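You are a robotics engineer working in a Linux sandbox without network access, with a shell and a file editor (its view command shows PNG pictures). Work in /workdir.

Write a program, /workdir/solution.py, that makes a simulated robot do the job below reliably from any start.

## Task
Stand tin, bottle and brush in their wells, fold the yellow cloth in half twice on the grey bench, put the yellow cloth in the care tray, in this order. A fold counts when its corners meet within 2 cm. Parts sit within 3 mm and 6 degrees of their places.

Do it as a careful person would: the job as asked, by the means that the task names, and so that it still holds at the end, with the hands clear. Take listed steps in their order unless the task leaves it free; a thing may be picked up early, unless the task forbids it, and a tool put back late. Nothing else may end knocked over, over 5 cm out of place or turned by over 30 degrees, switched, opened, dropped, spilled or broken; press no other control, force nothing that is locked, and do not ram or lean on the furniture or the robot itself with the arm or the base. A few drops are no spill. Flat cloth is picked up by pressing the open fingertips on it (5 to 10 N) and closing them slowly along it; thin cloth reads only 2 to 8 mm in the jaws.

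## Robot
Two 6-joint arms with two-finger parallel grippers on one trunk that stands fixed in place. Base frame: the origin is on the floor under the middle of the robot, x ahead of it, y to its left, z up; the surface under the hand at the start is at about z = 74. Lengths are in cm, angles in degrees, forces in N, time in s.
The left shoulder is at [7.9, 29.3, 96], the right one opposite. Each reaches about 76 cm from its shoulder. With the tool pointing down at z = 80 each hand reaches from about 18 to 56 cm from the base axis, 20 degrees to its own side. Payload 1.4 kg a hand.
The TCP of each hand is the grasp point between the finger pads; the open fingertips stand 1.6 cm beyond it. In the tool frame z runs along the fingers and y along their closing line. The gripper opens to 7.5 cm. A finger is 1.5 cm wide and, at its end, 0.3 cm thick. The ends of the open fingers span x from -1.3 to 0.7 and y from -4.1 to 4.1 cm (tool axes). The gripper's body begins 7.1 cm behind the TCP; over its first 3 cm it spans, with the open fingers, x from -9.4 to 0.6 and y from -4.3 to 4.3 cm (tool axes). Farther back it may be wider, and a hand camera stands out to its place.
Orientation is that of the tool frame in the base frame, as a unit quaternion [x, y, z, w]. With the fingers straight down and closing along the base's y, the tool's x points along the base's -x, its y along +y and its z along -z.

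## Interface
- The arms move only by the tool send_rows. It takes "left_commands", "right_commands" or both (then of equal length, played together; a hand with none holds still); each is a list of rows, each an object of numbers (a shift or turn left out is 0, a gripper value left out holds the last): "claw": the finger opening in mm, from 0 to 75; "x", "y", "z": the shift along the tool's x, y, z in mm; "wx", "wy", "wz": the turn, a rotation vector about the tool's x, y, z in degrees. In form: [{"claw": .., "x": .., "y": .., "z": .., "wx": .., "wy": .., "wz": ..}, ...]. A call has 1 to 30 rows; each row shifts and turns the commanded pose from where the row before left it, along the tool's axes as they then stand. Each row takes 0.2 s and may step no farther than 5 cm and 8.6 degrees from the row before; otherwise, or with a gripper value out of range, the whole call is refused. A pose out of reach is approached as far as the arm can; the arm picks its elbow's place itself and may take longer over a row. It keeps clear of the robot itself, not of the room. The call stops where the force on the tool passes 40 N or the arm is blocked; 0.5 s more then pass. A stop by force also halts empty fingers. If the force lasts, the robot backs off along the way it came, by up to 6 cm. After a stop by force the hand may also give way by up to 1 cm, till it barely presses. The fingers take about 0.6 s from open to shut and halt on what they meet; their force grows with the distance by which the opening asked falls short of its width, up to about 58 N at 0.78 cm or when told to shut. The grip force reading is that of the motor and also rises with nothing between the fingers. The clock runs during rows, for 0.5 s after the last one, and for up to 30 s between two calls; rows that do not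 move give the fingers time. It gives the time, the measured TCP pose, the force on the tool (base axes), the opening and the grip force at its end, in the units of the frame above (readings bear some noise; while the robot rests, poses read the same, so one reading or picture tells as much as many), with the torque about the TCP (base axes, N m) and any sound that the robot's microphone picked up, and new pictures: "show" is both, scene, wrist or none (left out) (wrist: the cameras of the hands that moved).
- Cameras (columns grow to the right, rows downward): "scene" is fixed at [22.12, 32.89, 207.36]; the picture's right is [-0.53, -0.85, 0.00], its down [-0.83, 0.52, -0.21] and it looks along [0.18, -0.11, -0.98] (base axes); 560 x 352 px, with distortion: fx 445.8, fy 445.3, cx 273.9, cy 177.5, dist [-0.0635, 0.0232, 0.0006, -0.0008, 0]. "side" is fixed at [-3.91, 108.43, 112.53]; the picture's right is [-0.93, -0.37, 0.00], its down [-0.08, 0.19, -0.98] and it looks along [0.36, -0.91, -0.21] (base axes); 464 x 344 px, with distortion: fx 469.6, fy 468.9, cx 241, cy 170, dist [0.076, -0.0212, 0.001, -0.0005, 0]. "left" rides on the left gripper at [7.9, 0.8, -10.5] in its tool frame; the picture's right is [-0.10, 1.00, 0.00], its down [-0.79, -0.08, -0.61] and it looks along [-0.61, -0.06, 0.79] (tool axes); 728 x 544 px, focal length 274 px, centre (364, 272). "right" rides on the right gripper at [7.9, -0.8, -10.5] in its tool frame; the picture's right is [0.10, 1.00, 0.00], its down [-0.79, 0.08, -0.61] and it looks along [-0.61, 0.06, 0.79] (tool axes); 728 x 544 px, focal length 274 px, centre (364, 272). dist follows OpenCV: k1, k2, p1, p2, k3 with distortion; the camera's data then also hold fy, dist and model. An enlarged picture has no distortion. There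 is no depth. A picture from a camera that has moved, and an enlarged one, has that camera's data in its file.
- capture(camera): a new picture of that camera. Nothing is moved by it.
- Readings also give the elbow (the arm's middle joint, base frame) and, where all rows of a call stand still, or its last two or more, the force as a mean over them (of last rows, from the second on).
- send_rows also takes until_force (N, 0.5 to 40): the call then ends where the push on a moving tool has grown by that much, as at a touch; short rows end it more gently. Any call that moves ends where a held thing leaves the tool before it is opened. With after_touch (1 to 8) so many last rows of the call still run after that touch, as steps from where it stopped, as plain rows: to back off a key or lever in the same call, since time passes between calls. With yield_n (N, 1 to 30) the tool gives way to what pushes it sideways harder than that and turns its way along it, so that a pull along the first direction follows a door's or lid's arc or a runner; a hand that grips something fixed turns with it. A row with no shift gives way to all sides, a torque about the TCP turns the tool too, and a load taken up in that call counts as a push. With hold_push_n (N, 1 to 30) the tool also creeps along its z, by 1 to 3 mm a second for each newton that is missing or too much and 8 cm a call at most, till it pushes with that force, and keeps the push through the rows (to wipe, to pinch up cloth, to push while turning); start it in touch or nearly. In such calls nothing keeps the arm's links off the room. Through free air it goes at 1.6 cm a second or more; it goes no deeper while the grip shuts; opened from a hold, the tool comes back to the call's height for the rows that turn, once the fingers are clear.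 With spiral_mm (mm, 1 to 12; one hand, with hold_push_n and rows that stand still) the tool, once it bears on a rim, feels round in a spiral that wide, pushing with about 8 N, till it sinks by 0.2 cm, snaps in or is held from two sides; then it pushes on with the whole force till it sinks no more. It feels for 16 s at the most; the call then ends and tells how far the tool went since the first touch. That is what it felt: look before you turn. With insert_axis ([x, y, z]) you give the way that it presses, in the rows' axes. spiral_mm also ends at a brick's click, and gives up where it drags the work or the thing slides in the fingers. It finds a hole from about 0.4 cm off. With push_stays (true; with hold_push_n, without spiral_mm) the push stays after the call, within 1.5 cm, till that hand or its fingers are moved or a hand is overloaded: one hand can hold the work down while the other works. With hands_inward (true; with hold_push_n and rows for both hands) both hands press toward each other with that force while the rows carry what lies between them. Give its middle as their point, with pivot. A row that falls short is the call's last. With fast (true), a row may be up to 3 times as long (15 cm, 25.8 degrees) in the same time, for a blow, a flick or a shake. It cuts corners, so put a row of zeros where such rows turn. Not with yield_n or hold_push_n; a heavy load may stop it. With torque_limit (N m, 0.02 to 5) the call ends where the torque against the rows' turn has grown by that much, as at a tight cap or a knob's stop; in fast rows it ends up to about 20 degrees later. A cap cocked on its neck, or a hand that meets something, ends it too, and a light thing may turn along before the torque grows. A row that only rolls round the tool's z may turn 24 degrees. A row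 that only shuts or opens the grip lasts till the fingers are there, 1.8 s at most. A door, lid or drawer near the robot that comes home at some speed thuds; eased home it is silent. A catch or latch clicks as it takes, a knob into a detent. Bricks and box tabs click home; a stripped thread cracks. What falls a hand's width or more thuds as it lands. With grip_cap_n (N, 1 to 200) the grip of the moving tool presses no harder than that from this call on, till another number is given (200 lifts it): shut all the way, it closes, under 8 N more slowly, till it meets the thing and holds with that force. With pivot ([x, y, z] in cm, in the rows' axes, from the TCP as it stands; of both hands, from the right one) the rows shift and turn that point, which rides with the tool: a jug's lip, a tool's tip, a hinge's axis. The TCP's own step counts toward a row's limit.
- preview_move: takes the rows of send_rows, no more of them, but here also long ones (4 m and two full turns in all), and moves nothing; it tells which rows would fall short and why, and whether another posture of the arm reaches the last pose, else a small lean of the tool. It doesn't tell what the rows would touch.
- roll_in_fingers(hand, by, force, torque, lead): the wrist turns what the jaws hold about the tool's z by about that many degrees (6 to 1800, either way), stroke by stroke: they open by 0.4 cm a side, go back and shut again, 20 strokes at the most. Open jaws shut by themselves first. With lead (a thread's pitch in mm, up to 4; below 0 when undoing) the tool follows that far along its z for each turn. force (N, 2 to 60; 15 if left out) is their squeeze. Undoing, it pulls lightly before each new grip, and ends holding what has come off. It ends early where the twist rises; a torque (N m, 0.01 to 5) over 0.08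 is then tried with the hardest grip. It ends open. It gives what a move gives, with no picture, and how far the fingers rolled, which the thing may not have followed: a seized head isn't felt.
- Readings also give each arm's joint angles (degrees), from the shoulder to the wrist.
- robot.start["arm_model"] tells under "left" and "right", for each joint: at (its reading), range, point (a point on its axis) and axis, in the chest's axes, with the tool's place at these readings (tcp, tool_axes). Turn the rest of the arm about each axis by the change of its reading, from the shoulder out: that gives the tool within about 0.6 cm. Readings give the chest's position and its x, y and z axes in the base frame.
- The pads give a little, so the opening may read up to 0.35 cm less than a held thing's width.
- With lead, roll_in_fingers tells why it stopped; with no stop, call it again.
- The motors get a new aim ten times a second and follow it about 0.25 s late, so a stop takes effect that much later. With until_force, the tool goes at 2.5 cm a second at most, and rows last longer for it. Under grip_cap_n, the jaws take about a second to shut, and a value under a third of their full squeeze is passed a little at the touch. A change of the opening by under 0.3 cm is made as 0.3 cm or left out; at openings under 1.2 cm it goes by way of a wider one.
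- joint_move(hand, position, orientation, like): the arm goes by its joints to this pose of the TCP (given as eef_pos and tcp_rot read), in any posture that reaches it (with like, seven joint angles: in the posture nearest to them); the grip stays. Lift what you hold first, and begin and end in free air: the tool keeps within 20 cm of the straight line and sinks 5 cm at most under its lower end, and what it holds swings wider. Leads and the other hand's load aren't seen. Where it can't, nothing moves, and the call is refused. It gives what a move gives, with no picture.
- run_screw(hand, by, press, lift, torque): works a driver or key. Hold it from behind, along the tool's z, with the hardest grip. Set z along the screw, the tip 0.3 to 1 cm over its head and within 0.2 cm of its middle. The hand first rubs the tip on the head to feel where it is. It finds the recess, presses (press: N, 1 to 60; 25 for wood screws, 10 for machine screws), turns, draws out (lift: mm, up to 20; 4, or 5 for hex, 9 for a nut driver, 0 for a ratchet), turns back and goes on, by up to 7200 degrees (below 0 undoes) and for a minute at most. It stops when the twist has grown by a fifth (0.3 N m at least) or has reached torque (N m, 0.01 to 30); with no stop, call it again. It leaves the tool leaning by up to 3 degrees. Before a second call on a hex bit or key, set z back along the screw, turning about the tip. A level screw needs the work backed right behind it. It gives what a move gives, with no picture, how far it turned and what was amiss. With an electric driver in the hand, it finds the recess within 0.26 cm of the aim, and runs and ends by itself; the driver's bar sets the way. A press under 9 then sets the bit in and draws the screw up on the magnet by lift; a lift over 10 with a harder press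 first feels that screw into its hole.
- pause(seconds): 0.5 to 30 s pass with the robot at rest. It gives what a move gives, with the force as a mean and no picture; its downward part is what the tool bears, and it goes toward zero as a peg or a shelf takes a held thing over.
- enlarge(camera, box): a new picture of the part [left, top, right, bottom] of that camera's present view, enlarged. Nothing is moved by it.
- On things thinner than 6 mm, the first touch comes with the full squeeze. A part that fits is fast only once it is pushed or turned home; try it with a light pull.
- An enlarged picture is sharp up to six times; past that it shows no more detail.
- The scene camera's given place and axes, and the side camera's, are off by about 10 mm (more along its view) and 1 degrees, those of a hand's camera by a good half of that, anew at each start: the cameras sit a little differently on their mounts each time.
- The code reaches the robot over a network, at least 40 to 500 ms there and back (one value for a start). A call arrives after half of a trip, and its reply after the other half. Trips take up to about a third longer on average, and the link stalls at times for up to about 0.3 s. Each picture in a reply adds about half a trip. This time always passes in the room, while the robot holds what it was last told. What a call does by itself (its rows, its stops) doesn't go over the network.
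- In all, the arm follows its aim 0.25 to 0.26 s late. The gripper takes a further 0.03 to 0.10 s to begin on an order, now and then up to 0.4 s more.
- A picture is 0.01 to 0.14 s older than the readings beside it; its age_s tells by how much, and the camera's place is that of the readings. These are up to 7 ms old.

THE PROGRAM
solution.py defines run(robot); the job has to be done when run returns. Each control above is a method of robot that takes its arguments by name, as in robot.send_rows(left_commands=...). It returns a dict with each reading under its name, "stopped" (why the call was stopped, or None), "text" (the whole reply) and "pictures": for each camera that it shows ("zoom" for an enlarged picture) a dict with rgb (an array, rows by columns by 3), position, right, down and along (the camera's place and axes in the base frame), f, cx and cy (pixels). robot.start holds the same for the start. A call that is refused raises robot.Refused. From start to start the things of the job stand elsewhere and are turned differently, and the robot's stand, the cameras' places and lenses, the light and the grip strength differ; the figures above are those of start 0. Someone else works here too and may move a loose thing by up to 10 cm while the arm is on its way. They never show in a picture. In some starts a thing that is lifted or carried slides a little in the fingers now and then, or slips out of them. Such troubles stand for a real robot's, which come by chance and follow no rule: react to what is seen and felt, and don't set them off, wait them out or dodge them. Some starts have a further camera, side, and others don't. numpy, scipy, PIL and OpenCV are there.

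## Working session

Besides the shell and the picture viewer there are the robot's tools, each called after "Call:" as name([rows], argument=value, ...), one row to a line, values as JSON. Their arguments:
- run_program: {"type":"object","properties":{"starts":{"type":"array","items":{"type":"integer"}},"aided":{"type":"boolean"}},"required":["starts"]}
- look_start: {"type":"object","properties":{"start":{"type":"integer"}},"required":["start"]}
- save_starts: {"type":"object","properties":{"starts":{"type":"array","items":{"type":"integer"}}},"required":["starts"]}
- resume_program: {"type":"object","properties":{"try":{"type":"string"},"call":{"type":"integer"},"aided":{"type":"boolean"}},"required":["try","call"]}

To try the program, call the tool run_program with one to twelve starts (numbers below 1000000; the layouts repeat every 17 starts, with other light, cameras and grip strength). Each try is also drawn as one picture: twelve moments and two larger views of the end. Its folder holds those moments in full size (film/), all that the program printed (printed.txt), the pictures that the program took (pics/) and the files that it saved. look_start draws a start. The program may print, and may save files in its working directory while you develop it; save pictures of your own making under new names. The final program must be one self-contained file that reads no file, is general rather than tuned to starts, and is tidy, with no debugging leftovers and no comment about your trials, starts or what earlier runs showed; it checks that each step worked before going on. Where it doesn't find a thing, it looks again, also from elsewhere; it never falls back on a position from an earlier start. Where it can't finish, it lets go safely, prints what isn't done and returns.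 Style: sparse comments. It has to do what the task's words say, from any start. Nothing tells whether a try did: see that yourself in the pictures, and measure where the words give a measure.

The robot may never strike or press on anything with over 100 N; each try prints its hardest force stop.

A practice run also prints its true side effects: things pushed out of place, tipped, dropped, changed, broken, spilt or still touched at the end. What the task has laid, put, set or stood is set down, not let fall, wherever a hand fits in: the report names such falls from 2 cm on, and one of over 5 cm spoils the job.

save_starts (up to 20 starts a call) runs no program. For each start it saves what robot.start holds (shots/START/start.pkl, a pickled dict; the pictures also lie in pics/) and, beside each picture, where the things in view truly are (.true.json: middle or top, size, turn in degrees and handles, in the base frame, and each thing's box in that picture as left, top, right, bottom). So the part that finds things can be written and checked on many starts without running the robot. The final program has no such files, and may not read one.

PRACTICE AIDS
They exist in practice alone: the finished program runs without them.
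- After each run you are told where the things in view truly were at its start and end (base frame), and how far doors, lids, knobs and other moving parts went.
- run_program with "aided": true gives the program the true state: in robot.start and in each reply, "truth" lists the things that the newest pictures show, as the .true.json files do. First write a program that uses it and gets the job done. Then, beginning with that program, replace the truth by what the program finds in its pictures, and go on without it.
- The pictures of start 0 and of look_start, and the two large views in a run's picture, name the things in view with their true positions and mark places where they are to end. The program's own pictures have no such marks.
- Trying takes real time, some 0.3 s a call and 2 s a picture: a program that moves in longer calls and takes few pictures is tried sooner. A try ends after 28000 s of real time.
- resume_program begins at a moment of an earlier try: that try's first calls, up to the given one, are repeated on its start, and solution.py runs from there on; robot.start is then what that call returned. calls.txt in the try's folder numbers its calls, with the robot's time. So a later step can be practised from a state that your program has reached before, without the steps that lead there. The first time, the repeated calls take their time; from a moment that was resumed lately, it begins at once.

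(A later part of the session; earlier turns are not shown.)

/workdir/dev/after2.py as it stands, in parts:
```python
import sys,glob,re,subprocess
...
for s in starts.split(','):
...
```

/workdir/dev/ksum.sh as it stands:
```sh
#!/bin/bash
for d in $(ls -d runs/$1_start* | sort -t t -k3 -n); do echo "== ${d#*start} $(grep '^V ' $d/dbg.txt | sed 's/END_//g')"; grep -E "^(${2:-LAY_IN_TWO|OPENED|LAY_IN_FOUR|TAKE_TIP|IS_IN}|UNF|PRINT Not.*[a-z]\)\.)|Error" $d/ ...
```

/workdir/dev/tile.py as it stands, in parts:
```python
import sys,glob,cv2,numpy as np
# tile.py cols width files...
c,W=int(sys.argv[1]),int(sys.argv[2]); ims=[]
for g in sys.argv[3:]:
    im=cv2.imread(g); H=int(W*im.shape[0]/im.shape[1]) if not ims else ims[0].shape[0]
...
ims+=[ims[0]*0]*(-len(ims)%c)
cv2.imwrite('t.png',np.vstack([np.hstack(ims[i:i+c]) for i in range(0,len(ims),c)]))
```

View /workdir/t.png

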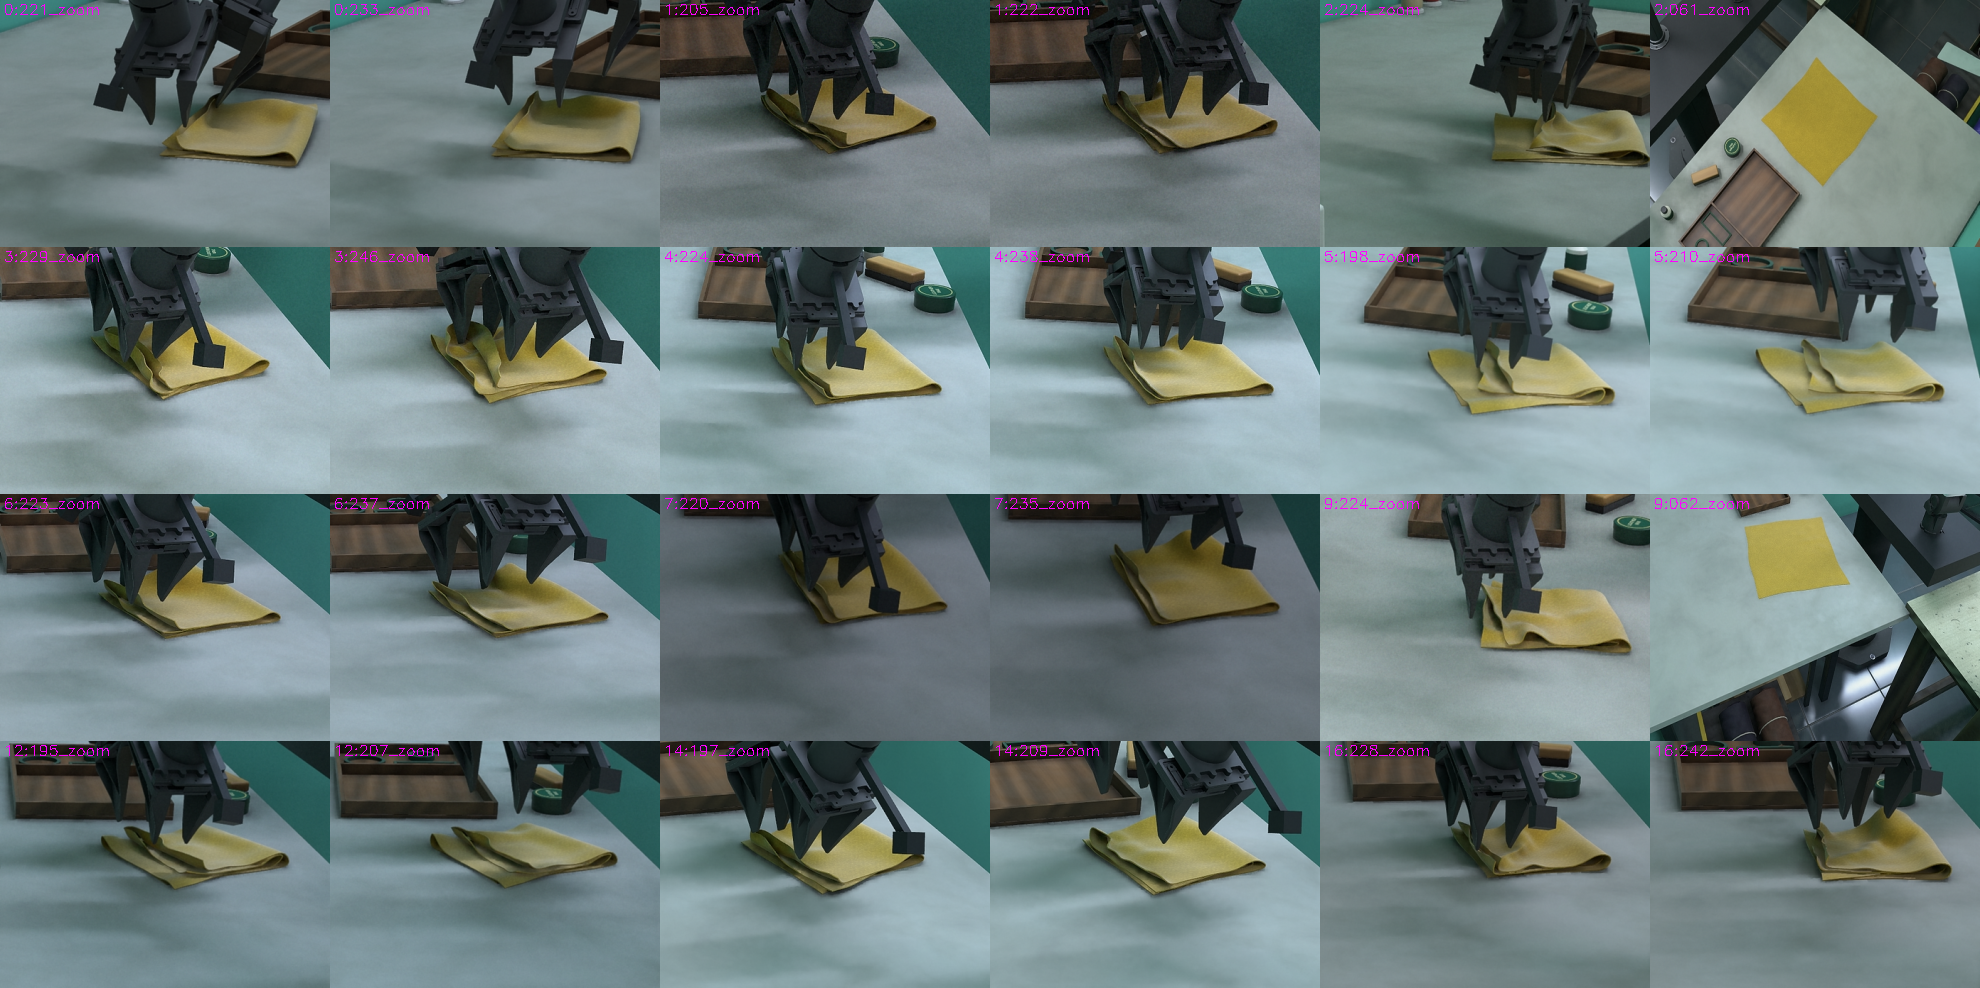

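```bash
cd /workdir && for s in 2 5 12 9 1 6; do echo == $s; awk '/^TURN_STRIP/{f=1} f' runs/068_start$s/dbg.txt | awk '/^WIPED/{exit} {print}' | grep -vE "^(SEE_SHEET)" | cut -c1-170 | sed -E 's/[][(),{}:]//g'; done; python3 dev/after2.py 068 2,5,12,9 SHUT,TAKE_CORNERS:1:0,STOP:0:0,STOP:1:0,LAID 5 390
```

```text
== 2
TURN_STRIP 'L' 0.3 0.2 0.1 'R' 0.8 0.9 0.0 'dir' 14 28.7 16.3
STATE turned call 144 clock 217.0 at 58.8  15.61 78.3 
  #145 joint_move t=219.3 real=1.6 'hand' 'right' r p=26.73 -43.4 96.26 F=1.7 -1.2 1.5 T=-0.04 -0.04 0.04 w=0.00 g=41 
  #146 send_rows t=220.4 real=0.8 'right_commands' 2 r p=26.46 -43.23 96.25 F=1.7 -1.5 0.3 T=-0.03 -0.03 0.03 w=0.00 g=41 
  #147 send_rows t=222.4 real=1.4 'left_commands' 6 l p=59.07 15.47 84.18 F=0.8 -0.9 -1.2 T=0.01 -0.03 -0.07 w=0.00 g=38 
  #148 joint_move t=223.6 real=1.0 'hand' 'left' l p=47.06 14.23 89.21 F=2.9 -2.3 1.9 T=-0.03 -0.08 -0.01 w=0.00 g=38 
  #149 send_rows t=224.8 real=1.4 'left_commands' 2 l p=46.74 15.36 89.14 F=2.5 -1.2 0.6 T=-0.03 -0.03 0.02 w=0.00 g=38 
  #150 send_rows t=226.4 real=1.1 'left_commands' 4 l p=46.73 15.37 89.14 F=3.0 -1.3 0.5 T=-0.03 -0.02 0.05 w=0.00 g=38 
  #151 capture t=226.4 real=1.2 'camera' 'left' 
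  #152 joint_move t=228.5 real=1.4 'hand' 'left' l p=32.33 16.34 89.65 F=1.7 -0.6 0.5 T=0.02 0.02 0.01 w=0.00 g=38 
  #153 send_rows t=229.7 real=0.8 'left_commands' 2 l p=32.88 15.97 89.79 F=2.7 -1.6 1.1 T=0.06 0.02 0.01 w=0.00 g=38 
  #154 joint_move t=231.6 real=1.6 'hand' 'right' r p=34.08 4.62 89.71 F=-3.3 -1.4 -0.7 T=-0.06 0.04 -0.02 w=0.00 g=42 
  #155 send_rows t=232.8 real=1.0 'right_commands' 2 r p=34.28 4.59 89.73 F=-3.2 -2.1 -0.7 T=-0.05 -0.02 -0.06 w=0.00 g=41 
  #156 send_rows t=235.0 real=2.1 'left_commands' 7 'right_commands' 7 l p=32.17 16.13 80.58 F=-0.8 0.4 1.7 T=0.05 0.06 0.0 w=4.45 g=0 r p=34.46 4.98 
  #157 capture t=235.0 real=1.2 'camera' 'left' 
CLOTH_CORNER 2 0.2 0.5 0.1 1 -0.6 -0.4 0.1
  #158 capture t=235.0 real=1.3 'camera' 'right' 
CLOTH_CORNER 
  #159 send_rows t=237.6 real=3.1 'left_commands' 5 'right_commands' 5 l p=31.76 16.01 77.07 F=0.2 -0.6 2.4 T=0.04 0.02 0.08 w=4.45 g=0 r p=34.19 6.04
  #160 send_rows t=239.0 real=2.0 'left_commands' 3 'right_commands' 3 l p=32.07 16.0 77.21 F=0.0 0.2 -1.5 T=0.07 0.06 0.09 w=4.45 g=0 r p=34.18 6.0 7
  #161 send_rows t=240.4 real=1.5 'left_commands' 3 'right_commands' 3 l p=32.26 16.03 77.44 F=-0.4 -0.8 -2.3 T=-0.04 0.02 0.03 w=4.45 g=0 r p=34.22 6.
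  #162 send_rows t=241.8 real=1.1 'right_commands' 3 r p=34.21 6.1 76.91 F=-0.8 -0.9 -1.1 T=-0.06 0.04 -0.03 w=4.42 g=0 
  #163 send_rows t=243.5 real=2.7 'left_commands' 5 'right_commands' 5 l p=31.81 16.14 76.05 F=-0.2 -0.2 2.0 T=-0.01 0.03 -0.02 w=4.45 g=0 r p=34.15 6.
  #164 send_rows t=244.9 real=3.1 'left_commands' 3 'right_commands' 3 l p=31.96 16.11 75.88 F=0.3 -0.1 3.5 T=-0.02 0.07 0.02 w=4.45 g=0 r p=34.18 6.03
  #165 send_rows t=246.3 real=3.2 'left_commands' 3 'right_commands' 3 l p=32.11 16.1 75.8 F=-1.6 0.2 7.5 T=0.08 0.03 0.06 w=4.45 g=0 r p=34.16 6.03 7
  #166 send_rows t=247.7 real=3.6 'left_commands' 3 'right_commands' 3 l p=32.11 16.13 75.78 F=-1.4 0.6 9.9 T=0.02 0.04 0.01 w=4.45 g=0 r p=34.2 6.0 7
  #167 send_rows t=249.0 real=3.5 'left_commands' 3 'right_commands' 3 l p=32.11 16.14 75.77 F=-1.7 0.8 11.3 T=0.06 0.08 0.01 w=4.45 g=0 r p=34.17 6.02
  #168 send_rows t=251.0 real=6.9 'left_commands' 5 'right_commands' 5 l p=33.27 16.12 75.79 F=-4.2 0.7 8.7 T=0.03 -0.05 0.01 w=2.80 g=0 r p=34.72 6.23
  #169 send_rows t=252.6 real=6.1 'left_commands' 4 'right_commands' 4 l p=33.89 16.31 75.79 F=-3.4 -1.0 8.2 T=0.03 -0.09 0.05 w=1.24 g=1 r p=35.96 6.8
  #170 send_rows t=254.2 real=7.6 'left_commands' 4 'right_commands' 4 'grip_cap_n' 200 l p=34.2 16.41 75.83 F=-1.4 -1.2 8.2 T=0.04 -0.02 0.06 w=0.22 g
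  #171 enlarge t=254.2 real=2.0 'camera' 'side' 'box' 216 172 330 257 
SHUT 0.22 0.37 T -0.2 1.1 2.2 B -0.2 1.0 1.4 low T-B 0.3 0.1 0.1
  #172 send_rows t=257.2 real=13.0 'left_commands' 9 'right_commands' 9 l p=34.74 16.57 79.81 F=-0.2 0.6 -1.2 T=-0.02 -0.06 -0.04 w=0.22 g=54 r p=36.25
  #173 enlarge t=257.2 real=1.7 'camera' 'side' 'box' 214 173 328 257 
TAKE_CORNERS True 0.22 0.36 25.3 8.2 0.2 -2.1 9.7 5.8
  #174 send_rows t=261.2 real=13.7 'left_commands' 14 'right_commands' 14 l p=27.79 15.27 83.49 F=-1.7 0.7 2.0 T=-0.21 -0.06 0.06 w=0.22 g=54 r p=29.2 
  #175 send_rows t=263.8 real=10.1 'left_commands' 9 'right_commands' 9 l p=32.71 16.55 83.37 F=-3.0 -0.2 1.0 T=0.01 -0.07 0.07 w=0.22 g=54 r p=34.14 6
  #176 enlarge t=263.8 real=2.5 'camera' 'side' 'box' 234 170 351 257 
STOP 'LT' 0.3 0.2 0.1 'RT' -14.8 -6.1 9.3 'RB' -15.0 -6.2 8.7 'max 18.8'
  #177 capture t=263.8 real=2.5 'camera' 'left' 
CLOTH_CORNER None
  #178 send_rows t=267.4 real=11.3 'left_commands' 10 'right_commands' 10 l p=38.35 17.8 81.15 F=-3.2 0.3 0.6 T=-0.01 -0.13 0.04 w=0.22 g=54 r p=39.9 7
  #179 enlarge t=267.4 real=1.6 'camera' 'side' 'box' 225 172 342 259 
STOP 'LT' 0.3 0.2 0.1 'RT' -9.1 -4.8 7.1 'RB' -9.3 -4.9 6.5 'max 12.8'
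  #180 capture t=267.4 real=2.3 'camera' 'left' 
CLOTH_CORNER None
  #181 send_rows t=270.9 real=8.5 'left_commands' 9 'right_commands' 9 l p=41.54 18.44 77.6 F=-2.7 -0.9 0.8 T=0.02 -0.07 0.05 w=0.22 g=54 r p=42.8 8.47
  #182 send_rows t=272.2 real=4.5 'right_commands' 3 r p=43.06 8.78 76.89 F=2.3 1.3 0.0 T=-0.05 -0.07 0.0 w=0.35 g=54 
  #183 send_rows t=273.6 real=3.9 'right_commands' 3 r p=43.06 8.71 77.19 F=-0.9 -0.2 -1.6 T=0.07 -0.08 0.01 w=0.35 g=54 
  #184 enlarge t=273.6 real=1.5 'camera' 'side' 'box' 220 174 336 260 
LAID 'LT' 0.3 0.4 0.2 'RT' -5.5 -5.1 3.6 'RB' -5.7 -5.3 2.9 'max 8.7'
  #185 send_rows t=275.4 real=4.7 'left_commands' 3 'right_commands' 3 l p=41.59 18.46 77.59 F=-2.7 -1.6 0.9 T=-0.02 0.0 0.0 w=1.80 g=0 r p=43.0 8.64 
  #186 send_rows t=277.8 real=6.7 'left_commands' 8 'right_commands' 8 l p=42.22 18.86 77.57 F=2.7 0.2 -1.6 T=-0.01 0.03 -0.06 w=3.50 g=0 r p=43.9 8.81
  #187 enlarge t=277.8 real=1.9 'camera' 'side' 'box' 216 174 332 260 
OPENED 'LT' 0.3 0.3 0.2 'RT' -3.6 -3.5 2.6 'RB' -3.2 -4.8 2.5 'max 6.7'
  #188 send_rows t=282.2 real=9.7 'left_commands' 16 'right_commands' 16 l p=46.53 19.48 79.35 F=0.4 -0.7 -2.5 T=-0.05 -0.03 0.0 w=3.50 g=0 r p=48.38 9
  #189 enlarge t=282.2 real=1.0 'camera' 'side' 'box' 211 174 327 260 
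== 5
TURN_STRIP 'L' 0.6 0.2 0.3 'R' 0.8 0.5 0.1 'dir' 16 36.8 12.1
STATE turned call 121 clock 156.2 at 62.75  9.98 77.44
  #122 joint_move t=158.0 real=1.4 'hand' 'right' r p=23.7 -46.94 96.6 F=1.8 -0.9 0.6 T=-0.08 -0.06 0.02 w=0.00 g=40 
  #123 send_rows t=159.0 real=1.2 'right_commands' 2 r p=23.48 -46.81 96.54 F=1.7 -1.4 1.7 T=-0.01 -0.07 0.06 w=0.00 g=40 
  #124 send_rows t=160.8 real=1.1 'left_commands' 6 l p=62.6 10.11 83.79 F=1.2 -1.2 -2.1 T=-0.05 -0.01 -0.02 w=0.00 g=38 
  #125 joint_move t=161.8 real=0.7 'hand' 'left' l p=50.46 15.42 89.25 F=4.4 -0.7 0.5 T=-0.04 -0.02 0.0 w=0.00 g=39 
  #126 send_rows t=162.8 real=0.6 'left_commands' 2 l p=49.77 16.06 89.3 F=2.7 -2.1 0.5 T=-0.05 -0.02 0.06 w=0.00 g=39 
  #127 send_rows t=164.2 real=0.8 'left_commands' 4 l p=49.76 16.06 89.3 F=2.0 -1.7 0.7 T=-0.05 0.0 0.02 w=0.00 g=38 
  #128 capture t=164.2 real=1.0 'camera' 'left' 
  #129 joint_move t=165.8 real=1.6 'hand' 'left' l p=37.31 10.38 88.93 F=2.4 -1.0 0.8 T=0.08 0.0 -0.02 w=0.00 g=39 
  #130 send_rows t=166.8 real=0.7 'left_commands' 2 l p=37.82 9.9 89.16 F=1.8 -1.4 -0.7 T=0.04 0.0 -0.02 w=0.00 g=39 
  #131 send_rows t=173.1 real=4.8 'right_commands' 28 r p=39.92 -0.08 89.66 F=-3.6 -3.0 -0.7 T=-0.06 0.03 -0.04 w=0.00 g=40 
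  #132 send_rows t=175.1 real=1.4 'left_commands' 7 'right_commands' 7 l p=37.55 9.83 80.27 F=0.6 0.8 1.6 T=0.07 0.05 0.0 w=5.11 g=0 r p=39.94 0.14 80
  #133 capture t=175.1 real=1.1 'camera' 'left' 
CLOTH_CORNER 2 -0.1 0.1 0.1 1 -0.9 -0.4 0.2
  #134 capture t=175.1 real=0.9 'camera' 'right' 
CLOTH_CORNER 
  #135 send_rows t=176.9 real=1.8 'left_commands' 5 'right_commands' 5 l p=37.0 9.49 76.64 F=-0.2 0.8 1.2 T=-0.01 0.03 -0.04 w=5.11 g=0 r p=40.1 0.55 
  #136 send_rows t=178.1 real=2.5 'left_commands' 3 'right_commands' 3 l p=37.18 9.39 76.77 F=0.3 -0.2 -2.0 T=-0.02 0.04 0.02 w=5.11 g=0 r p=40.11 0.72
  #137 send_rows t=179.3 real=1.6 'left_commands' 3 'right_commands' 3 l p=37.18 9.38 76.79 F=1.5 0.0 -1.5 T=0.0 0.06 0.04 w=5.11 g=0 r p=40.23 0.97 7
  #138 send_rows t=180.5 real=1.2 'left_commands' 3 'right_commands' 3 l p=37.36 9.33 77.07 F=0.6 0.0 -2.2 T=0.05 0.0 0.04 w=5.11 g=0 r p=40.29 0.88 7
  #139 send_rows t=182.1 real=2.4 'left_commands' 5 'right_commands' 5 l p=37.19 9.41 75.89 F=-0.1 0.4 1.7 T=0.11 0.01 0.05 w=5.11 g=0 r p=39.99 0.71 
  #140 send_rows t=183.2 real=2.5 'left_commands' 3 'right_commands' 3 l p=37.23 9.38 75.85 F=-0.2 1.3 5.6 T=0.12 0.08 -0.03 w=5.11 g=0 r p=40.09 0.62
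  #141 send_rows t=184.4 real=2.8 'left_commands' 3 'right_commands' 3 l p=37.28 9.44 75.84 F=-1.7 1.4 9.0 T=0.05 0.14 -0.04 w=5.11 g=0 r p=40.11 0.58
  #142 send_rows t=185.6 real=2.8 'left_commands' 3 'right_commands' 3 l p=37.26 9.41 75.82 F=-1.5 1.3 12.2 T=0.11 0.11 -0.02 w=5.11 g=0 r p=40.13 0.52
  #143 send_rows t=186.8 real=2.4 'left_commands' 3 'right_commands' 3 l p=37.25 9.42 75.82 F=-1.7 2.6 10.5 T=0.1 0.06 -0.02 w=5.11 g=0 r p=40.15 0.48
  #144 send_rows t=188.0 real=3.9 'left_commands' 3 'right_commands' 3 l p=37.25 9.41 75.82 F=-1.2 1.8 10.5 T=0.09 0.1 0.0 w=5.11 g=0 r p=40.19 0.45 7
  #145 send_rows t=189.5 real=4.1 'left_commands' 5 'right_commands' 5 l p=38.15 9.23 75.79 F=-3.7 0.7 7.2 T=0.04 -0.07 0.05 w=3.31 g=0 r p=41.12 0.88
  #146 send_rows t=191.2 real=4.3 'left_commands' 5 'right_commands' 5 l p=39.04 9.54 75.82 F=-3.8 0.8 6.8 T=-0.02 -0.1 0.03 w=1.58 g=0 r p=42.05 1.23
  #147 send_rows t=192.5 real=3.7 'left_commands' 1 'right_commands' 1 l p=39.28 9.87 75.83 F=-1.0 -1.4 6.2 T=0.01 0.0 0.0 w=1.22 g=4 r p=42.22 1.3 76
  #148 send_rows t=193.9 real=5.3 'left_commands' 4 'right_commands' 4 'grip_cap_n' 200 l p=39.45 9.98 75.78 F=-2.0 -1.0 9.8 T=0.02 0.01 0.05 w=0.50 g=
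  #149 enlarge t=193.9 real=1.3 'camera' 'side' 'box' 280 170 415 271 
SHUT 0.5 0.9 T -0.2 0.0 3.2 B 0.0 1.5 0.2 low T-B 0.7 0.2 0.2
  #150 send_rows t=196.2 real=10.3 'left_commands' 8 'right_commands' 8 l p=39.43 9.55 79.78 F=-0.5 0.2 -2.1 T=-0.09 -0.07 0.0 w=0.29 g=54 r p=42.2 1.4
  #151 enlarge t=196.2 real=1.2 'camera' 'side' 'box' 281 171 417 272 
TAKE_CORNERS True 0.29 0.83 22.7 11.4 0.1 -2.6 8.0 7.0
  #152 send_rows t=199.7 real=11.8 'left_commands' 14 'right_commands' 14 l p=31.87 6.04 83.16 F=-1.7 1.5 -0.8 T=0.01 -0.14 0.03 w=0.29 g=52 r p=34.48 
  #153 send_rows t=202.1 real=9.1 'left_commands' 9 'right_commands' 9 l p=36.35 7.69 82.98 F=-3.5 0.6 0.9 T=-0.03 -0.12 0.05 w=0.29 g=53 r p=38.78 -1.
  #154 enlarge t=202.1 real=1.2 'camera' 'side' 'box' 314 166 451 267 
STOP 'LT' -1.2 1.8 0.0 'RT' -13.1 -8.5 10.2 'RB' -14.5 -6.6 7.4 'max 18.8'
  #155 capture t=202.1 real=1.6 'camera' 'left' 
CLOTH_CORNER None
  #156 send_rows t=204.7 real=9.1 'left_commands' 9 'right_commands' 9 l p=41.45 9.33 80.97 F=-3.1 1.0 0.7 T=-0.03 -0.15 0.05 w=0.29 g=53 r p=43.62 0.5
  #157 enlarge t=204.7 real=1.2 'camera' 'side' 'box' 303 169 440 271 
STOP 'LT' -1.1 1.8 0.0 'RT' -7.9 -6.8 8.1 'RB' -9.5 -5.1 5.5 'max 13.6'
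  #158 capture t=204.7 real=1.5 'camera' 'left' 
CLOTH_CORNER None
  #159 send_rows t=207.4 real=10.7 'left_commands' 9 'right_commands' 9 l p=44.44 10.37 77.54 F=-3.9 1.0 1.0 T=0.03 -0.08 0.04 w=0.29 g=53 r p=46.75 1.
  #160 send_rows t=208.5 real=5.3 'right_commands' 3 r p=46.99 1.95 76.74 F=6.9 3.5 0.0 T=-0.05 0.03 -0.01 w=0.86 g=46 
  #161 send_rows t=209.7 real=5.7 'right_commands' 3 r p=46.99 1.7 77.47 F=-2.6 -0.8 -0.5 T=0.05 -0.02 0.0 w=0.83 g=46 
  #162 enlarge t=209.7 real=1.1 'camera' 'side' 'box' 296 171 433 272 
LAID 'LT' -1.2 1.9 0.0 'RT' -5.0 -5.9 4.7 'RB' -6.7 -4.2 2.1 'max 9.9'
  #163 send_rows t=211.6 real=5.7 'left_commands' 3 'right_commands' 3 l p=44.52 10.45 77.56 F=-2.8 -0.2 1.5 T=0.04 -0.01 -0.01 w=1.76 g=0 r p=47.14 1.
  #164 send_rows t=213.8 real=7.5 'left_commands' 8 'right_commands' 8 l p=45.12 10.87 77.24 F=3.2 -1.1 -0.9 T=0.02 0.05 -0.06 w=3.49 g=0 r p=47.75 1.9
  #165 enlarge t=213.8 real=1.0 'camera' 'side' 'box' 294 171 431 272 
OPENED 'LT' -1.2 1.9 0.0 'RT' -2.8 -5.7 3.4 'RB' -5.7 -4.4 2.6 'max 8.5'
  #166 send_rows t=217.9 real=13.7 'left_commands' 17 'right_commands' 17 l p=49.88 12.31 78.95 F=-0.9 -0.8 -2.2 T=-0.03 -0.04 0.01 w=3.49 g=0 r p=52.81
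  #167 enlarge t=217.9 real=0.9 'camera' 'side' 'box' 281 171 418 272 
== 12
TURN_STRIP 'L' -0.0 1.1 0.0 'R' 0.6 0.6 0.2 'dir' 15 29.0 14.8
STATE turned call 120 clock 172.1 at 54.09 10.83 77.03
  #121 joint_move t=174.3 real=2.2 'hand' 'right' r p=21.72 -46.17 95.34 F=-0.1 1.6 -2.2 T=-0.05 -0.04 0.0 w=0.00 g=36 
  #122 send_rows t=175.4 real=0.9 'right_commands' 2 r p=21.47 -45.95 95.36 F=0.1 0.5 -2.1 T=-0.02 0.0 -0.02 w=0.00 g=36 
  #123 send_rows t=177.3 real=1.8 'left_commands' 6 l p=54.06 10.79 84.08 F=-0.1 0.0 -1.2 T=-0.03 -0.01 0.02 w=0.00 g=36 
  #124 joint_move t=178.4 real=1.7 'hand' 'left' l p=42.6 8.88 89.23 F=2.3 -2.7 1.4 T=-0.02 -0.07 -0.03 w=0.00 g=36 
  #125 send_rows t=179.5 real=1.0 'left_commands' 2 l p=42.32 10.27 89.29 F=3.0 -2.1 0.6 T=-0.03 -0.01 0.03 w=0.00 g=36 
  #126 send_rows t=181.0 real=1.1 'left_commands' 4 l p=42.31 10.28 89.29 F=2.7 -2.6 -0.2 T=-0.03 -0.02 0.03 w=0.00 g=36 
  #127 capture t=181.0 real=1.2 'camera' 'left' 
  #128 joint_move t=182.9 real=1.4 'hand' 'left' l p=29.03 11.61 89.24 F=3.4 -1.7 0.6 T=0.07 0.04 -0.01 w=0.00 g=36 
  #129 send_rows t=184.0 real=0.9 'left_commands' 2 l p=29.42 11.11 89.5 F=1.5 -1.7 -0.1 T=0.07 0.02 0.01 w=0.00 g=36 
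  #130 send_rows t=190.5 real=4.9 'right_commands' 28 r p=31.26 -0.32 88.96 F=-2.2 -1.7 0.9 T=-0.08 0.0 -0.01 w=0.00 g=36 
  #131 send_rows t=192.7 real=2.2 'left_commands' 7 'right_commands' 7 l p=29.06 11.12 80.3 F=-0.8 0.6 0.9 T=0.04 0.06 0.01 w=5.07 g=0 r p=31.1 -0.41 
  #132 capture t=192.7 real=1.2 'camera' 'left' 
CLOTH_CORNER 1 -0.1 -0.0 0.3 2 0.5 0.6 0.1
  #133 capture t=192.7 real=1.5 'camera' 'right' 
CLOTH_CORNER 
  #134 send_rows t=195.0 real=2.2 'left_commands' 5 'right_commands' 5 l p=28.81 10.89 76.56 F=0.3 -1.3 0.3 T=0.01 0.02 0.07 w=5.07 g=0 r p=30.31 0.3 
  #135 send_rows t=196.3 real=1.0 'left_commands' 3 'right_commands' 3 l p=28.8 10.81 76.63 F=-0.8 2.5 -1.5 T=-0.23 -0.07 -0.16 w=5.11 g=0 r p=30.32 0.
  #136 send_rows t=197.6 real=1.6 'left_commands' 3 'right_commands' 3 l p=28.84 10.88 76.68 F=0.3 1.3 -2.1 T=-0.23 -0.04 -0.12 w=5.11 g=0 r p=30.37 0.
  #137 send_rows t=198.9 real=1.5 'left_commands' 3 'right_commands' 3 l p=29.2 10.63 77.12 F=-0.8 2.4 -1.1 T=-0.33 -0.06 -0.18 w=5.07 g=0 r p=30.53 0.
  #138 send_rows t=200.6 real=3.5 'left_commands' 5 'right_commands' 5 l p=28.75 10.79 75.72 F=-0.9 2.0 3.4 T=-0.3 0.04 -0.08 w=5.07 g=0 r p=30.38 0.34
  #139 send_rows t=201.9 real=4.9 'left_commands' 3 'right_commands' 3 l p=28.78 10.63 75.62 F=-1.4 4.0 6.1 T=-0.47 0.03 -0.12 w=5.07 g=0 r p=30.43 0.3
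  #140 send_rows t=203.2 real=3.5 'left_commands' 3 'right_commands' 3 l p=28.93 10.57 75.58 F=-1.2 1.7 12.4 T=0.03 0.12 -0.1 w=5.11 g=0 r p=30.45 0.28
  #141 send_rows t=204.5 real=3.6 'left_commands' 3 'right_commands' 3 l p=28.94 10.58 75.58 F=-0.9 2.6 10.9 T=0.03 0.14 -0.05 w=5.07 g=0 r p=30.47 0.2
  #142 send_rows t=205.8 real=3.9 'left_commands' 3 'right_commands' 3 l p=28.94 10.58 75.58 F=-1.6 1.9 10.6 T=0.04 0.08 -0.05 w=5.07 g=0 r p=30.46 0.2
< truncated lines 145-205 >
...-0.11 0.01 0.05 w=0.29 
  #169 enlarge t=262.5 real=3.0 'camera' 'side' 'box' 267 175 398 272 
SHUT 0.29 0.36 T 0.2 -1.4 1.9 B 0.2 1.3 -0.0 low T-B 0.6 -0.2 0.1
  #170 send_rows t=265.6 real=13.0 'left_commands' 9 'right_commands' 9 l p=30.26 13.14 79.85 F=-1.0 2.9 -1.1 T=-0.4 -0.15 -0.14 w=0.27 g=11 r p=32.55 
  #171 enlarge t=265.6 real=1.9 'camera' 'side' 'box' 269 175 400 272 
TAKE_CORNERS True 0.27 0.36 25.0 9.4 0.2 -2.0 7.6 5.9
  #172 send_rows t=268.9 real=10.6 'left_commands' 14 'right_commands' 14 l p=19.52 11.19 82.3 F=0.4 0.1 0.4 T=-0.39 -0.23 -0.2 w=0.27 g=11 r p=21.52 0
  #173 send_rows t=270.4 real=4.9 'left_commands' 3 'right_commands' 3 l p=23.14 12.05 83.11 F=-4.6 2.6 2.4 T=-0.64 -0.28 -0.14 w=0.27 g=12 r p=25.44 1
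  #174 send_rows t=273.0 real=8.6 'left_commands' 9 'right_commands' 9 l p=28.15 13.5 83.14 F=-4.8 2.3 3.0 T=-0.29 -0.28 0.02 w=0.27 g=11 r p=30.37 3.0
  #175 enlarge t=273.0 real=2.0 'camera' 'side' 'box' 296 172 428 270 
STOP 'LT' 0.6 0.1 0.1 'RT' -13.4 -8.5 9.2 'RB' -14.8 -6.0 7.6 'max 18.8'
  #176 capture t=273.0 real=2.2 'camera' 'left' 
CLOTH_CORNER 3 -0.2 0.4 0.1 0 -0.8 0.3 0.2
  #177 send_rows t=277.4 real=13.5 'left_commands' 13 'right_commands' 13 l p=36.97 18.01 81.18 F=-2.7 -0.4 2.1 T=-0.13 -0.18 0.01 w=0.27 g=11 r p=38.75
  #178 enlarge t=277.4 real=1.6 'camera' 'side' 'box' 278 177 411 275 
STOP 'LT' 0.9 0.3 0.1 'RT' -4.6 -3.8 7.2 'RB' -6.2 -1.3 5.7 'max 9.9'
  #179 capture t=277.4 real=2.2 'camera' 'left' 
CLOTH_CORNER 0 -0.5 0.3 0.2 3 0.4 0.6 0.1
  #180 send_rows t=281.0 real=10.1 'left_commands' 9 'right_commands' 9 l p=40.61 19.06 77.69 F=-2.5 0.0 1.6 T=-0.17 -0.05 0.05 w=0.27 g=11 r p=42.28 8
  #181 send_rows t=282.5 real=4.7 'left_commands' 3 'right_commands' 3 l p=40.97 18.88 77.27 F=-2.2 -0.5 1.3 T=-0.08 0.0 0.03 w=0.27 g=11 r p=42.51 8.7
  #182 send_rows t=283.9 real=4.1 'left_commands' 3 'right_commands' 3 l p=40.95 18.85 77.26 F=-3.4 0.7 0.7 T=-0.02 0.0 0.03 w=0.27 g=11 r p=42.63 8.69
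  #183 enlarge t=283.9 real=1.4 'camera' 'side' 'box' 270 178 403 277 
LAID 'LT' 1.0 0.3 0.1 'RT' -1.0 -2.6 3.2 'RB' -2.6 -0.2 1.8 'max 4.7'
  #184 send_rows t=290.6 real=15.6 'left_commands' 3 'right_commands' 3 l p=40.99 18.84 77.28 F=-2.9 0.3 0.2 T=-0.06 -0.03 -0.02 w=1.82 g=0 r p=42.59 8
  #185 send_rows t=293.1 real=9.0 'left_commands' 8 'right_commands' 8 l p=41.55 20.03 77.18 F=2.9 1.5 -1.4 T=-0.09 -0.03 -0.09 w=3.51 g=0 r p=43.07 8.
  #186 enlarge t=293.1 real=1.7 'camera' 'side' 'box' 268 179 402 278 
OPENED 'LT' 0.9 0.4 0.1 'RT' 0.3 0.9 2.3 'RB' -3.2 0.8 1.0 'max 4.2'
  #187 send_rows t=297.6 real=9.7 'left_commands' 16 'right_commands' 16 l p=45.69 20.86 78.9 F=-0.4 -0.4 -2.6 T=0.0 -0.06 0.05 w=3.51 g=0 r p=47.58 10
  #188 enlarge t=297.6 real=1.1 'camera' 'side' 'box' 257 179 391 278 
== 1
TURN_STRIP 'L' -0.4 0.9 0.0 'R' 0.3 0.2 0.2 'dir' 14 35.3 10.8
STATE turned call 126 clock 169.8 at 63.62 10.63 79.94
  #127 joint_move t=171.7 real=1.3 'hand' 'right' r p=26.12 -42.67 96.1 F=0.9 -1.0 1.2 T=-0.03 -0.03 0.09 w=0.00 g=39 
  #128 send_rows t=172.7 real=0.8 'right_commands' 2 r p=25.81 -42.45 96.11 F=2.0 -0.4 1.0 T=0.0 -0.03 0.04 w=0.00 g=39 
  #129 send_rows t=174.6 real=1.4 'left_commands' 6 l p=63.65 10.55 84.6 F=1.7 0.3 -0.6 T=-0.01 -0.02 -0.05 w=0.00 g=39 
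  #130 joint_move t=175.7 real=1.5 'hand' 'left' l p=50.97 13.13 88.25 F=5.4 -2.9 2.0 T=-0.11 -0.01 0.01 w=0.00 g=39 
  #131 send_rows t=176.8 real=0.7 'left_commands' 2 l p=50.24 13.84 88.5 F=1.9 -1.3 -1.2 T=-0.02 -0.04 0.0 w=0.00 g=39 
  #132 send_rows t=178.2 real=0.8 'left_commands' 4 l p=50.24 13.86 88.51 F=2.0 -1.8 -0.1 T=-0.03 -0.01 0.02 w=0.00 g=39 
  #133 capture t=178.2 real=1.0 'camera' 'left' 
  #134 joint_move t=180.2 real=1.6 'hand' 'left' l p=37.67 10.76 89.38 F=4.1 0.2 0.3 T=0.07 -0.01 -0.03 w=0.00 g=39 
  #135 send_rows t=181.2 real=0.7 'left_commands' 2 l p=38.09 10.43 89.56 F=2.9 -0.8 0.6 T=0.04 0.0 -0.05 w=0.00 g=39 
  #136 joint_move t=182.8 real=1.5 'hand' 'right' r p=39.49 -1.44 89.39 F=-3.4 -2.4 -1.1 T=-0.03 0.0 -0.08 w=0.00 g=39 
  #137 send_rows t=183.9 real=0.7 'right_commands' 2 r p=39.89 -1.51 89.53 F=-3.4 -1.0 -0.5 T=-0.05 -0.01 -0.02 w=0.00 g=39 
  #138 send_rows t=186.0 real=1.8 'left_commands' 7 'right_commands' 7 l p=37.51 10.52 80.68 F=0.2 0.6 2.0 T=0.04 0.0 0.0 w=4.42 g=0 r p=40.08 -1.27 7
  #139 capture t=186.0 real=1.1 'camera' 'left' 
CLOTH_CORNER 1 0.2 0.3 0.3 2 0.5 0.5 0.1
  #140 capture t=186.0 real=1.0 'camera' 'right' 
CLOTH_CORNER 
  #141 send_rows t=188.1 real=2.6 'left_commands' 5 'right_commands' 5 l p=37.05 10.26 77.19 F=-0.1 0.6 1.0 T=0.04 0.04 0.05 w=4.42 g=0 r p=39.46 -1.36
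  #142 send_rows t=189.4 real=1.4 'left_commands' 3 'right_commands' 3 l p=37.07 9.98 77.34 F=-0.2 0.1 -1.3 T=0.04 0.06 0.04 w=4.42 g=0 r p=39.42 -1.39
  #143 send_rows t=190.7 real=1.1 'left_commands' 3 'right_commands' 3 l p=37.07 9.98 77.35 F=-0.1 -0.2 -1.4 T=-0.04 0.0 -0.04 w=4.42 g=0 r p=39.35 -1.
  #144 send_rows t=191.9 real=0.8 'right_commands' 3 r p=39.37 -1.32 76.49 F=-0.1 0.0 -0.6 T=0.0 -0.04 -0.04 w=4.42 g=0 
  #145 send_rows t=193.6 real=2.3 'left_commands' 5 'right_commands' 5 l p=37.03 10.09 76.18 F=0.1 -0.9 2.0 T=0.02 0.04 -0.01 w=4.42 g=0 r p=39.51 -1.1
  #146 send_rows t=194.8 real=3.1 'left_commands' 3 'right_commands' 3 l p=37.03 10.08 76.12 F=-1.2 2.5 7.1 T=0.03 0.15 -0.03 w=4.42 g=0 r p=39.61 -1.2
  #147 send_rows t=196.1 real=2.4 'left_commands' 3 'right_commands' 3 l p=37.05 10.11 76.1 F=-0.7 1.6 9.7 T=0.04 0.19 -0.06 w=4.42 g=0 r p=39.62 -1.31
  #148 send_rows t=197.4 real=2.6 'left_commands' 3 'right_commands' 3 l p=37.06 10.13 76.09 F=-0.3 2.3 11.3 T=0.08 0.33 -0.05 w=4.42 g=0 r p=39.61 -1.
  #149 send_rows t=198.7 real=3.3 'left_commands' 3 'right_commands' 3 l p=37.06 10.13 76.09 F=-0.9 1.3 12.2 T=0.09 0.25 -0.06 w=4.42 g=0 r p=39.69 -1.
  #150 send_rows t=199.9 real=2.9 'left_commands' 3 'right_commands' 3 l p=37.05 10.12 76.1 F=-2.0 2.0 10.4 T=0.02 0.27 -0.07 w=4.42 g=0 r p=39.69 -1.3
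  #151 send_rows t=201.2 real=3.3 'left_commands' 3 'right_commands' 3 l p=37.05 10.12 76.1 F=-0.9 2.2 10.5 T=0.04 0.26 -0.06 w=4.42 g=1 r p=39.7 -1.37
  #152 send_rows t=203.3 real=7.6 'left_commands' 5 'right_commands' 5 l p=37.84 9.87 76.18 F=-0.9 0.2 4.5 T=0.08 -0.04 0.02 w=2.55 g=0 r p=39.89 -1.22
  #153 send_rows t=204.8 real=6.6 'left_commands' 4 'right_commands' 4 l p=39.02 10.24 76.09 F=-4.5 1.1 8.2 T=0.01 0.0 0.06 w=1.22 g=3 r p=41.89 -0.72
  #154 send_rows t=206.2 real=6.4 'left_commands' 4 'right_commands' 4 'grip_cap_n' 200 l p=39.26 10.32 76.12 F=-0.6 -1.5 7.4 T=0.02 0.0 0.03 w=0.88 g=
  #155 enlarge t=206.2 real=1.4 'camera' 'side' 'box' 244 148 364 237 
SHUT 0.88 0.47 T -0.7 1.7 1.7 B -0.4 1.6 0.1 low T-B -0.1 1.0 0.0
  #156 send_rows t=208.7 real=7.3 'left_commands' 8 'right_commands' 8 l p=39.46 10.28 79.97 F=0.0 -0.6 -2.2 T=-0.05 -0.04 -0.04 w=0.85 g=31 r p=41.92 
  #157 enlarge t=208.7 real=1.3 'camera' 'side' 'box' 244 148 364 237 
TAKE_CORNERS True 0.85 0.42 24.0 9.4 0.1 -3.5 11.1 5.6
  #158 send_rows t=212.8 real=11.6 'left_commands' 15 'right_commands' 15 l p=31.7 7.96 83.44 F=-2.8 0.7 0.3 T=0.04 -0.02 0.04 w=0.85 g=31 r p=34.52 -2
  #159 send_rows t=215.3 real=8.5 'left_commands' 9 'right_commands' 9 l p=36.66 9.7 83.13 F=-4.1 -0.2 0.3 T=0.04 -0.05 0.05 w=0.85 g=32 r p=39.32 -1.3
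  #160 enlarge t=215.3 real=1.1 'camera' 'side' 'box' 269 143 388 231 
STOP 'LT' -0.5 0.9 0.0 'RT' -15.9 -5.4 8.9 'RB' -15.8 -5.6 6.8 'max 19.0'
  #161 capture t=215.3 real=1.7 'camera' 'left' 
CLOTH_CORNER 0 -0.2 0.2 0.1 3 -0.7 1.1 0.1
  #162 send_rows t=219.3 real=13.2 'left_commands' 14 'right_commands' 14 l p=45.67 14.12 80.98 F=-4.6 0.4 0.1 T=0.04 -0.02 0.03 w=0.85 g=31 r p=47.92 
  #163 enlarge t=219.3 real=1.2 'camera' 'side' 'box' 255 148 375 238 
STOP 'LT' -0.4 0.9 0.0 'RT' -6.9 -1.2 6.9 'RB' -7.0 -1.5 4.8 'max 9.8'
  #164 capture t=219.3 real=1.7 'camera' 'left' 
CLOTH_CORNER 0 0.1 0.3 0.1 3 -0.3 1.2 0.1
  #165 send_rows t=222.2 real=8.3 'left_commands' 9 'right_commands' 9 l p=49.37 15.28 77.36 F=-5.0 -0.3 1.0 T=0.01 -0.01 0.03 w=0.85 g=32 r p=51.48 3.
  #166 send_rows t=223.5 real=4.9 'left_commands' 3 'right_commands' 3 l p=49.53 15.34 77.54 F=-5.9 -0.7 1.1 T=0.05 0.0 0.03 w=0.85 g=32 r p=51.77 3.86
  #167 send_rows t=224.7 real=4.5 'right_commands' 3 r p=52.0 3.8 76.83 F=5.2 3.3 0.3 T=-0.05 0.09 -0.05 w=0.40 g=51 
  #168 enlarge t=224.7 real=1.4 'camera' 'side' 'box' 248 149 369 239 
LAID 'LT' -0.5 1.0 0.0 'RT' -3.3 -0.2 3.4 'RB' -3.4 -0.5 1.4 'max 4.7'
  #169 send_rows t=226.6 real=6.2 'left_commands' 3 'right_commands' 3 l p=49.61 15.36 77.55 F=-2.8 -0.5 0.5 T=0.08 -0.01 0.06 w=1.76 g=0 r p=52.02 3.7
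  #170 send_rows t=228.9 real=6.5 'left_commands' 8 'right_commands' 8 l p=50.14 15.86 77.22 F=3.5 0.3 -0.2 T=0.0 0.07 -0.04 w=3.55 g=0 r p=53.19 3.94
  #171 enlarge t=228.9 real=1.3 'camera' 'side' 'box' 247 150 369 240 
OPENED 'LT' -0.5 1.1 0.0 'RT' -1.0 1.5 1.3 'RB' -2.5 0.6 2.2 'max 3.4'
  #172 send_rows t=233.5 real=12.2 'left_commands' 18 'right_commands' 18 l p=51.84 15.98 79.04 F=-0.3 -0.9 -1.9 T=0.01 -0.02 0.0 w=3.55 g=0 r p=54.26 
  #173 enlarge t=233.5 real=1.0 'camera' 'side' 'box' 247 151 369 241 
== 6
TURN_STRIP 'L' 0.3 -0.1 0.2 'R' 0.7 0.5 0.1 'dir' 15 30.8 20.3
STATE turned call 146 clock 209.6 at 57.85 20.29 77.7 
  #147 joint_move t=211.7 real=1.8 'hand' 'right' r p=25.06 -42.48 96.02 F=2.3 -1.2 0.1 T=-0.03 -0.05 0.0 w=0.00 g=44 
  #148 send_rows t=212.8 real=1.6 'right_commands' 2 r p=24.85 -42.32 96.02 F=1.5 -0.9 0.8 T=-0.03 0.0 0.03 w=0.00 g=45 
  #149 send_rows t=214.7 real=1.3 'left_commands' 6 l p=57.81 20.27 84.67 F=-0.6 -0.4 -1.7 T=-0.02 -0.02 -0.02 w=0.00 g=43 
  #150 joint_move t=215.8 real=1.1 'hand' 'left' l p=46.56 18.82 89.53 F=2.3 -1.7 0.5 T=-0.09 -0.02 -0.03 w=0.00 g=43 
  #151 send_rows t=216.9 real=1.1 'left_commands' 2 l p=46.11 19.65 89.59 F=2.2 -1.4 0.3 T=-0.06 -0.01 0.07 w=0.00 g=44 
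  #152 send_rows t=218.4 real=1.2 'left_commands' 4 l p=46.1 19.67 89.59 F=1.6 -1.4 -0.2 T=-0.05 -0.02 0.04 w=0.00 g=44 
  #153 capture t=218.4 real=1.0 'camera' 'left' 
  #154 joint_move t=220.3 real=2.5 'hand' 'left' l p=31.91 20.57 89.49 F=3.0 -0.8 0.3 T=0.03 0.07 0.06 w=0.00 g=44 
  #155 send_rows t=221.4 real=1.5 'left_commands' 2 l p=32.41 20.24 89.63 F=2.0 -1.0 0.3 T=0.06 0.06 0.03 w=0.00 g=43 
  #156 send_rows t=228.0 real=4.8 'right_commands' 28 r p=34.13 8.99 89.04 F=-3.3 -3.8 -1.4 T=0.01 0.01 -0.02 w=0.00 g=44 
  #157 send_rows t=230.1 real=1.9 'left_commands' 7 'right_commands' 7 l p=31.84 20.43 80.48 F=-0.2 0.4 1.2 T=-0.06 0.02 0.06 w=4.35 g=0 r p=34.42 9.34
  #158 capture t=230.1 real=1.1 'camera' 'left' 
CLOTH_CORNER 2 -0.0 0.5 0.1 1 -0.7 -0.0 0.2
  #159 capture t=230.1 real=1.2 'camera' 'right' 
CLOTH_CORNER 
  #160 send_rows t=232.5 real=2.4 'left_commands' 5 'right_commands' 5 l p=31.5 20.36 76.89 F=-0.5 0.7 1.0 T=-0.03 0.07 -0.05 w=4.35 g=0 r p=34.26 9.22
  #161 send_rows t=233.8 real=1.3 'left_commands' 3 'right_commands' 3 l p=31.56 20.38 76.95 F=-0.6 0.0 -1.9 T=0.05 -0.04 -0.02 w=4.35 g=0 r p=34.34 9.
  #162 send_rows t=235.1 real=1.9 'left_commands' 3 'right_commands' 3 l p=32.09 20.19 77.29 F=0.3 1.3 -1.6 T=0.02 -0.02 -0.05 w=4.35 g=0 r p=34.5 9.36
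  #163 send_rows t=236.8 real=3.2 'left_commands' 5 'right_commands' 5 l p=31.85 20.23 76.07 F=-0.3 0.2 3.7 T=0.05 -0.03 0.0 w=4.35 g=0 r p=34.48 9.35
  #164 send_rows t=238.1 real=3.5 'left_commands' 3 'right_commands' 3 l p=31.85 20.33 76.04 F=-1.2 1.6 10.9 T=0.07 0.18 -0.06 w=4.35 g=0 r p=34.5 9.34
  #165 send_rows t=239.4 real=5.3 'left_commands' 3 'right_commands' 3 l p=31.85 20.33 76.04 F=-2.0 2.0 10.9 T=0.03 0.19 -0.03 w=4.35 g=0 r p=34.51 9.3
  #166 send_rows t=240.7 real=4.4 'left_commands' 3 'right_commands' 3 l p=31.85 20.33 76.03 F=-0.6 2.4 11.2 T=0.01 0.23 -0.06 w=4.35 g=0 r p=34.53 9.3
  #167 send_rows t=242.1 real=4.2 'left_commands' 3 'right_commands' 3 l p=31.84 20.3 76.04 F=-1.4 1.7 11.1 T=0.02 0.21 -0.04 w=4.35 g=0 r p=34.56 9.29
  #168 send_rows t=243.8 real=6.4 'left_commands' 5 'right_commands' 5 l p=32.77 20.12 76.02 F=-3.6 -0.8 8.1 T=0.04 -0.06 0.03 w=2.65 g=0 r p=35.02 9.5
  #169 send_rows t=245.3 real=7.2 'left_commands' 4 'right_commands' 4 l p=33.41 20.38 76.03 F=-3.0 -0.7 9.0 T=0.0 -0.01 0.06 w=1.26 g=0 r p=36.47 10.0
  #170 send_rows t=246.8 real=6.9 'left_commands' 4 'right_commands' 4 'grip_cap_n' 200 l p=33.6 20.48 76.02 F=-2.8 -0.4 7.3 T=0.03 0.0 0.09 w=0.27 g=6
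  #171 enlarge t=246.8 real=1.8 'camera' 'side' 'box' 260 144 376 230 
SHUT 0.27 0.51 T 0.1 1.5 2.8 B 0.2 1.3 -0.0 low T-B 0.3 -0.1 0.2
  #172 send_rows t=249.6 real=11.3 'left_commands' 9 'right_commands' 9 l p=33.78 20.31 80.19 F=0.0 1.5 -2.4 T=-0.03 -0.07 -0.08 w=0.27 g=60 r p=36.68 
  #173 enlarge t=249.6 real=1.6 'camera' 'side' 'box' 261 144 376 230 
TAKE_CORNERS True 0.27 0.48 25.0 8.7 0.3 -3.4 10.0 7.1
  #174 send_rows t=253.7 real=18.1 'left_commands' 15 'right_commands' 15 l p=26.93 18.96 83.18 F=-1.6 0.3 1.1 T=0.0 -0.07 0.04 w=0.27 g=59 r p=29.02 8
  #175 send_rows t=256.2 real=11.3 'left_commands' 9 'right_commands' 9 l p=31.8 20.47 82.91 F=-1.8 -0.7 1.2 T=-0.02 -0.09 0.03 w=0.27 g=60 r p=33.85 9
  #176 enlarge t=256.2 real=1.5 'camera' 'side' 'box' 283 139 397 224 
STOP 'LT' 0.2 -0.1 0.2 'RT' -15.0 -5.0 9.9 'RB' -15.5 -4.9 7.2 'max 18.7'
  #177 capture t=256.2 real=1.9 'camera' 'left' 
CLOTH_CORNER 3 -0.1 0.1 0.1 0 -0.3 0.2 0.3
  #178 send_rows t=260.4 real=16.3 'left_commands' 14 'right_commands' 14 l p=41.52 23.14 80.8 F=-3.1 -0.1 0.7 T=0.06 -0.05 0.02 w=0.27 g=60 r p=43.38 
  #179 enlarge t=260.4 real=1.5 'camera' 'side' 'box' 267 143 383 229 
STOP 'LT' 0.3 -0.0 0.2 'RT' -4.9 -2.3 7.8 'RB' -5.8 -2.3 5.3 'max 9.5'
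  #180 capture t=260.4 real=1.8 'camera' 'left' 
CLOTH_CORNER 3 0.0 0.1 0.1 0 -0.3 0.1 0.3
  #181 send_rows t=263.6 real=10.0 'left_commands' 9 'right_commands' 9 l p=44.81 23.97 77.27 F=-2.9 -0.4 1.2 T=0.02 -0.09 0.04 w=0.27 g=60 r p=46.48 1
  #182 send_rows t=265.0 real=5.6 'left_commands' 3 'right_commands' 3 l p=45.09 24.2 77.48 F=-4.8 -0.9 0.7 T=0.04 -0.07 0.03 w=0.27 g=60 r p=46.77 13.
  #183 send_rows t=266.3 real=5.7 'left_commands' 3 l p=45.04 24.24 77.24 F=2.5 0.6 -0.7 T=0.03 -0.06 -0.04 w=0.27 g=60 
  #184 enlarge t=266.3 real=1.6 'camera' 'side' 'box' 260 145 377 231 
LAID 'LT' 0.2 0.1 0.2 'RT' -2.5 -1.4 4.2 'RB' -3.5 -1.5 1.6 'max 5.1'
  #185 send_rows t=268.1 real=5.8 'left_commands' 3 'right_commands' 3 l p=45.02 24.29 77.23 F=1.3 -0.1 -0.9 T=0.04 -0.05 -0.02 w=1.77 g=0 r p=47.05 13
  #186 send_rows t=270.4 real=7.3 'left_commands' 8 'right_commands' 8 l p=45.52 24.53 77.54 F=3.2 0.6 -1.9 T=-0.01 0.03 -0.08 w=3.47 g=0 r p=48.04 13.
  #187 enlarge t=270.4 real=1.3 'camera' 'side' 'box' 258 145 375 232 
OPENED 'LT' 0.2 0.1 0.2 'RT' -0.9 -0.8 2.4 'RB' -2.3 -0.7 2.3 'max 3.4'
  #188 send_rows t=274.3 real=10.3 'left_commands' 14 'right_commands' 14 l p=49.8 25.24 79.32 F=-0.2 -0.1 -1.8 T=0.04 -0.01 0.04 w=3.47 g=0 r p=51.82 
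  #189 enlarge t=274.3 real=0.9 'camera' 'side' 'box' 256 146 373 233 
```

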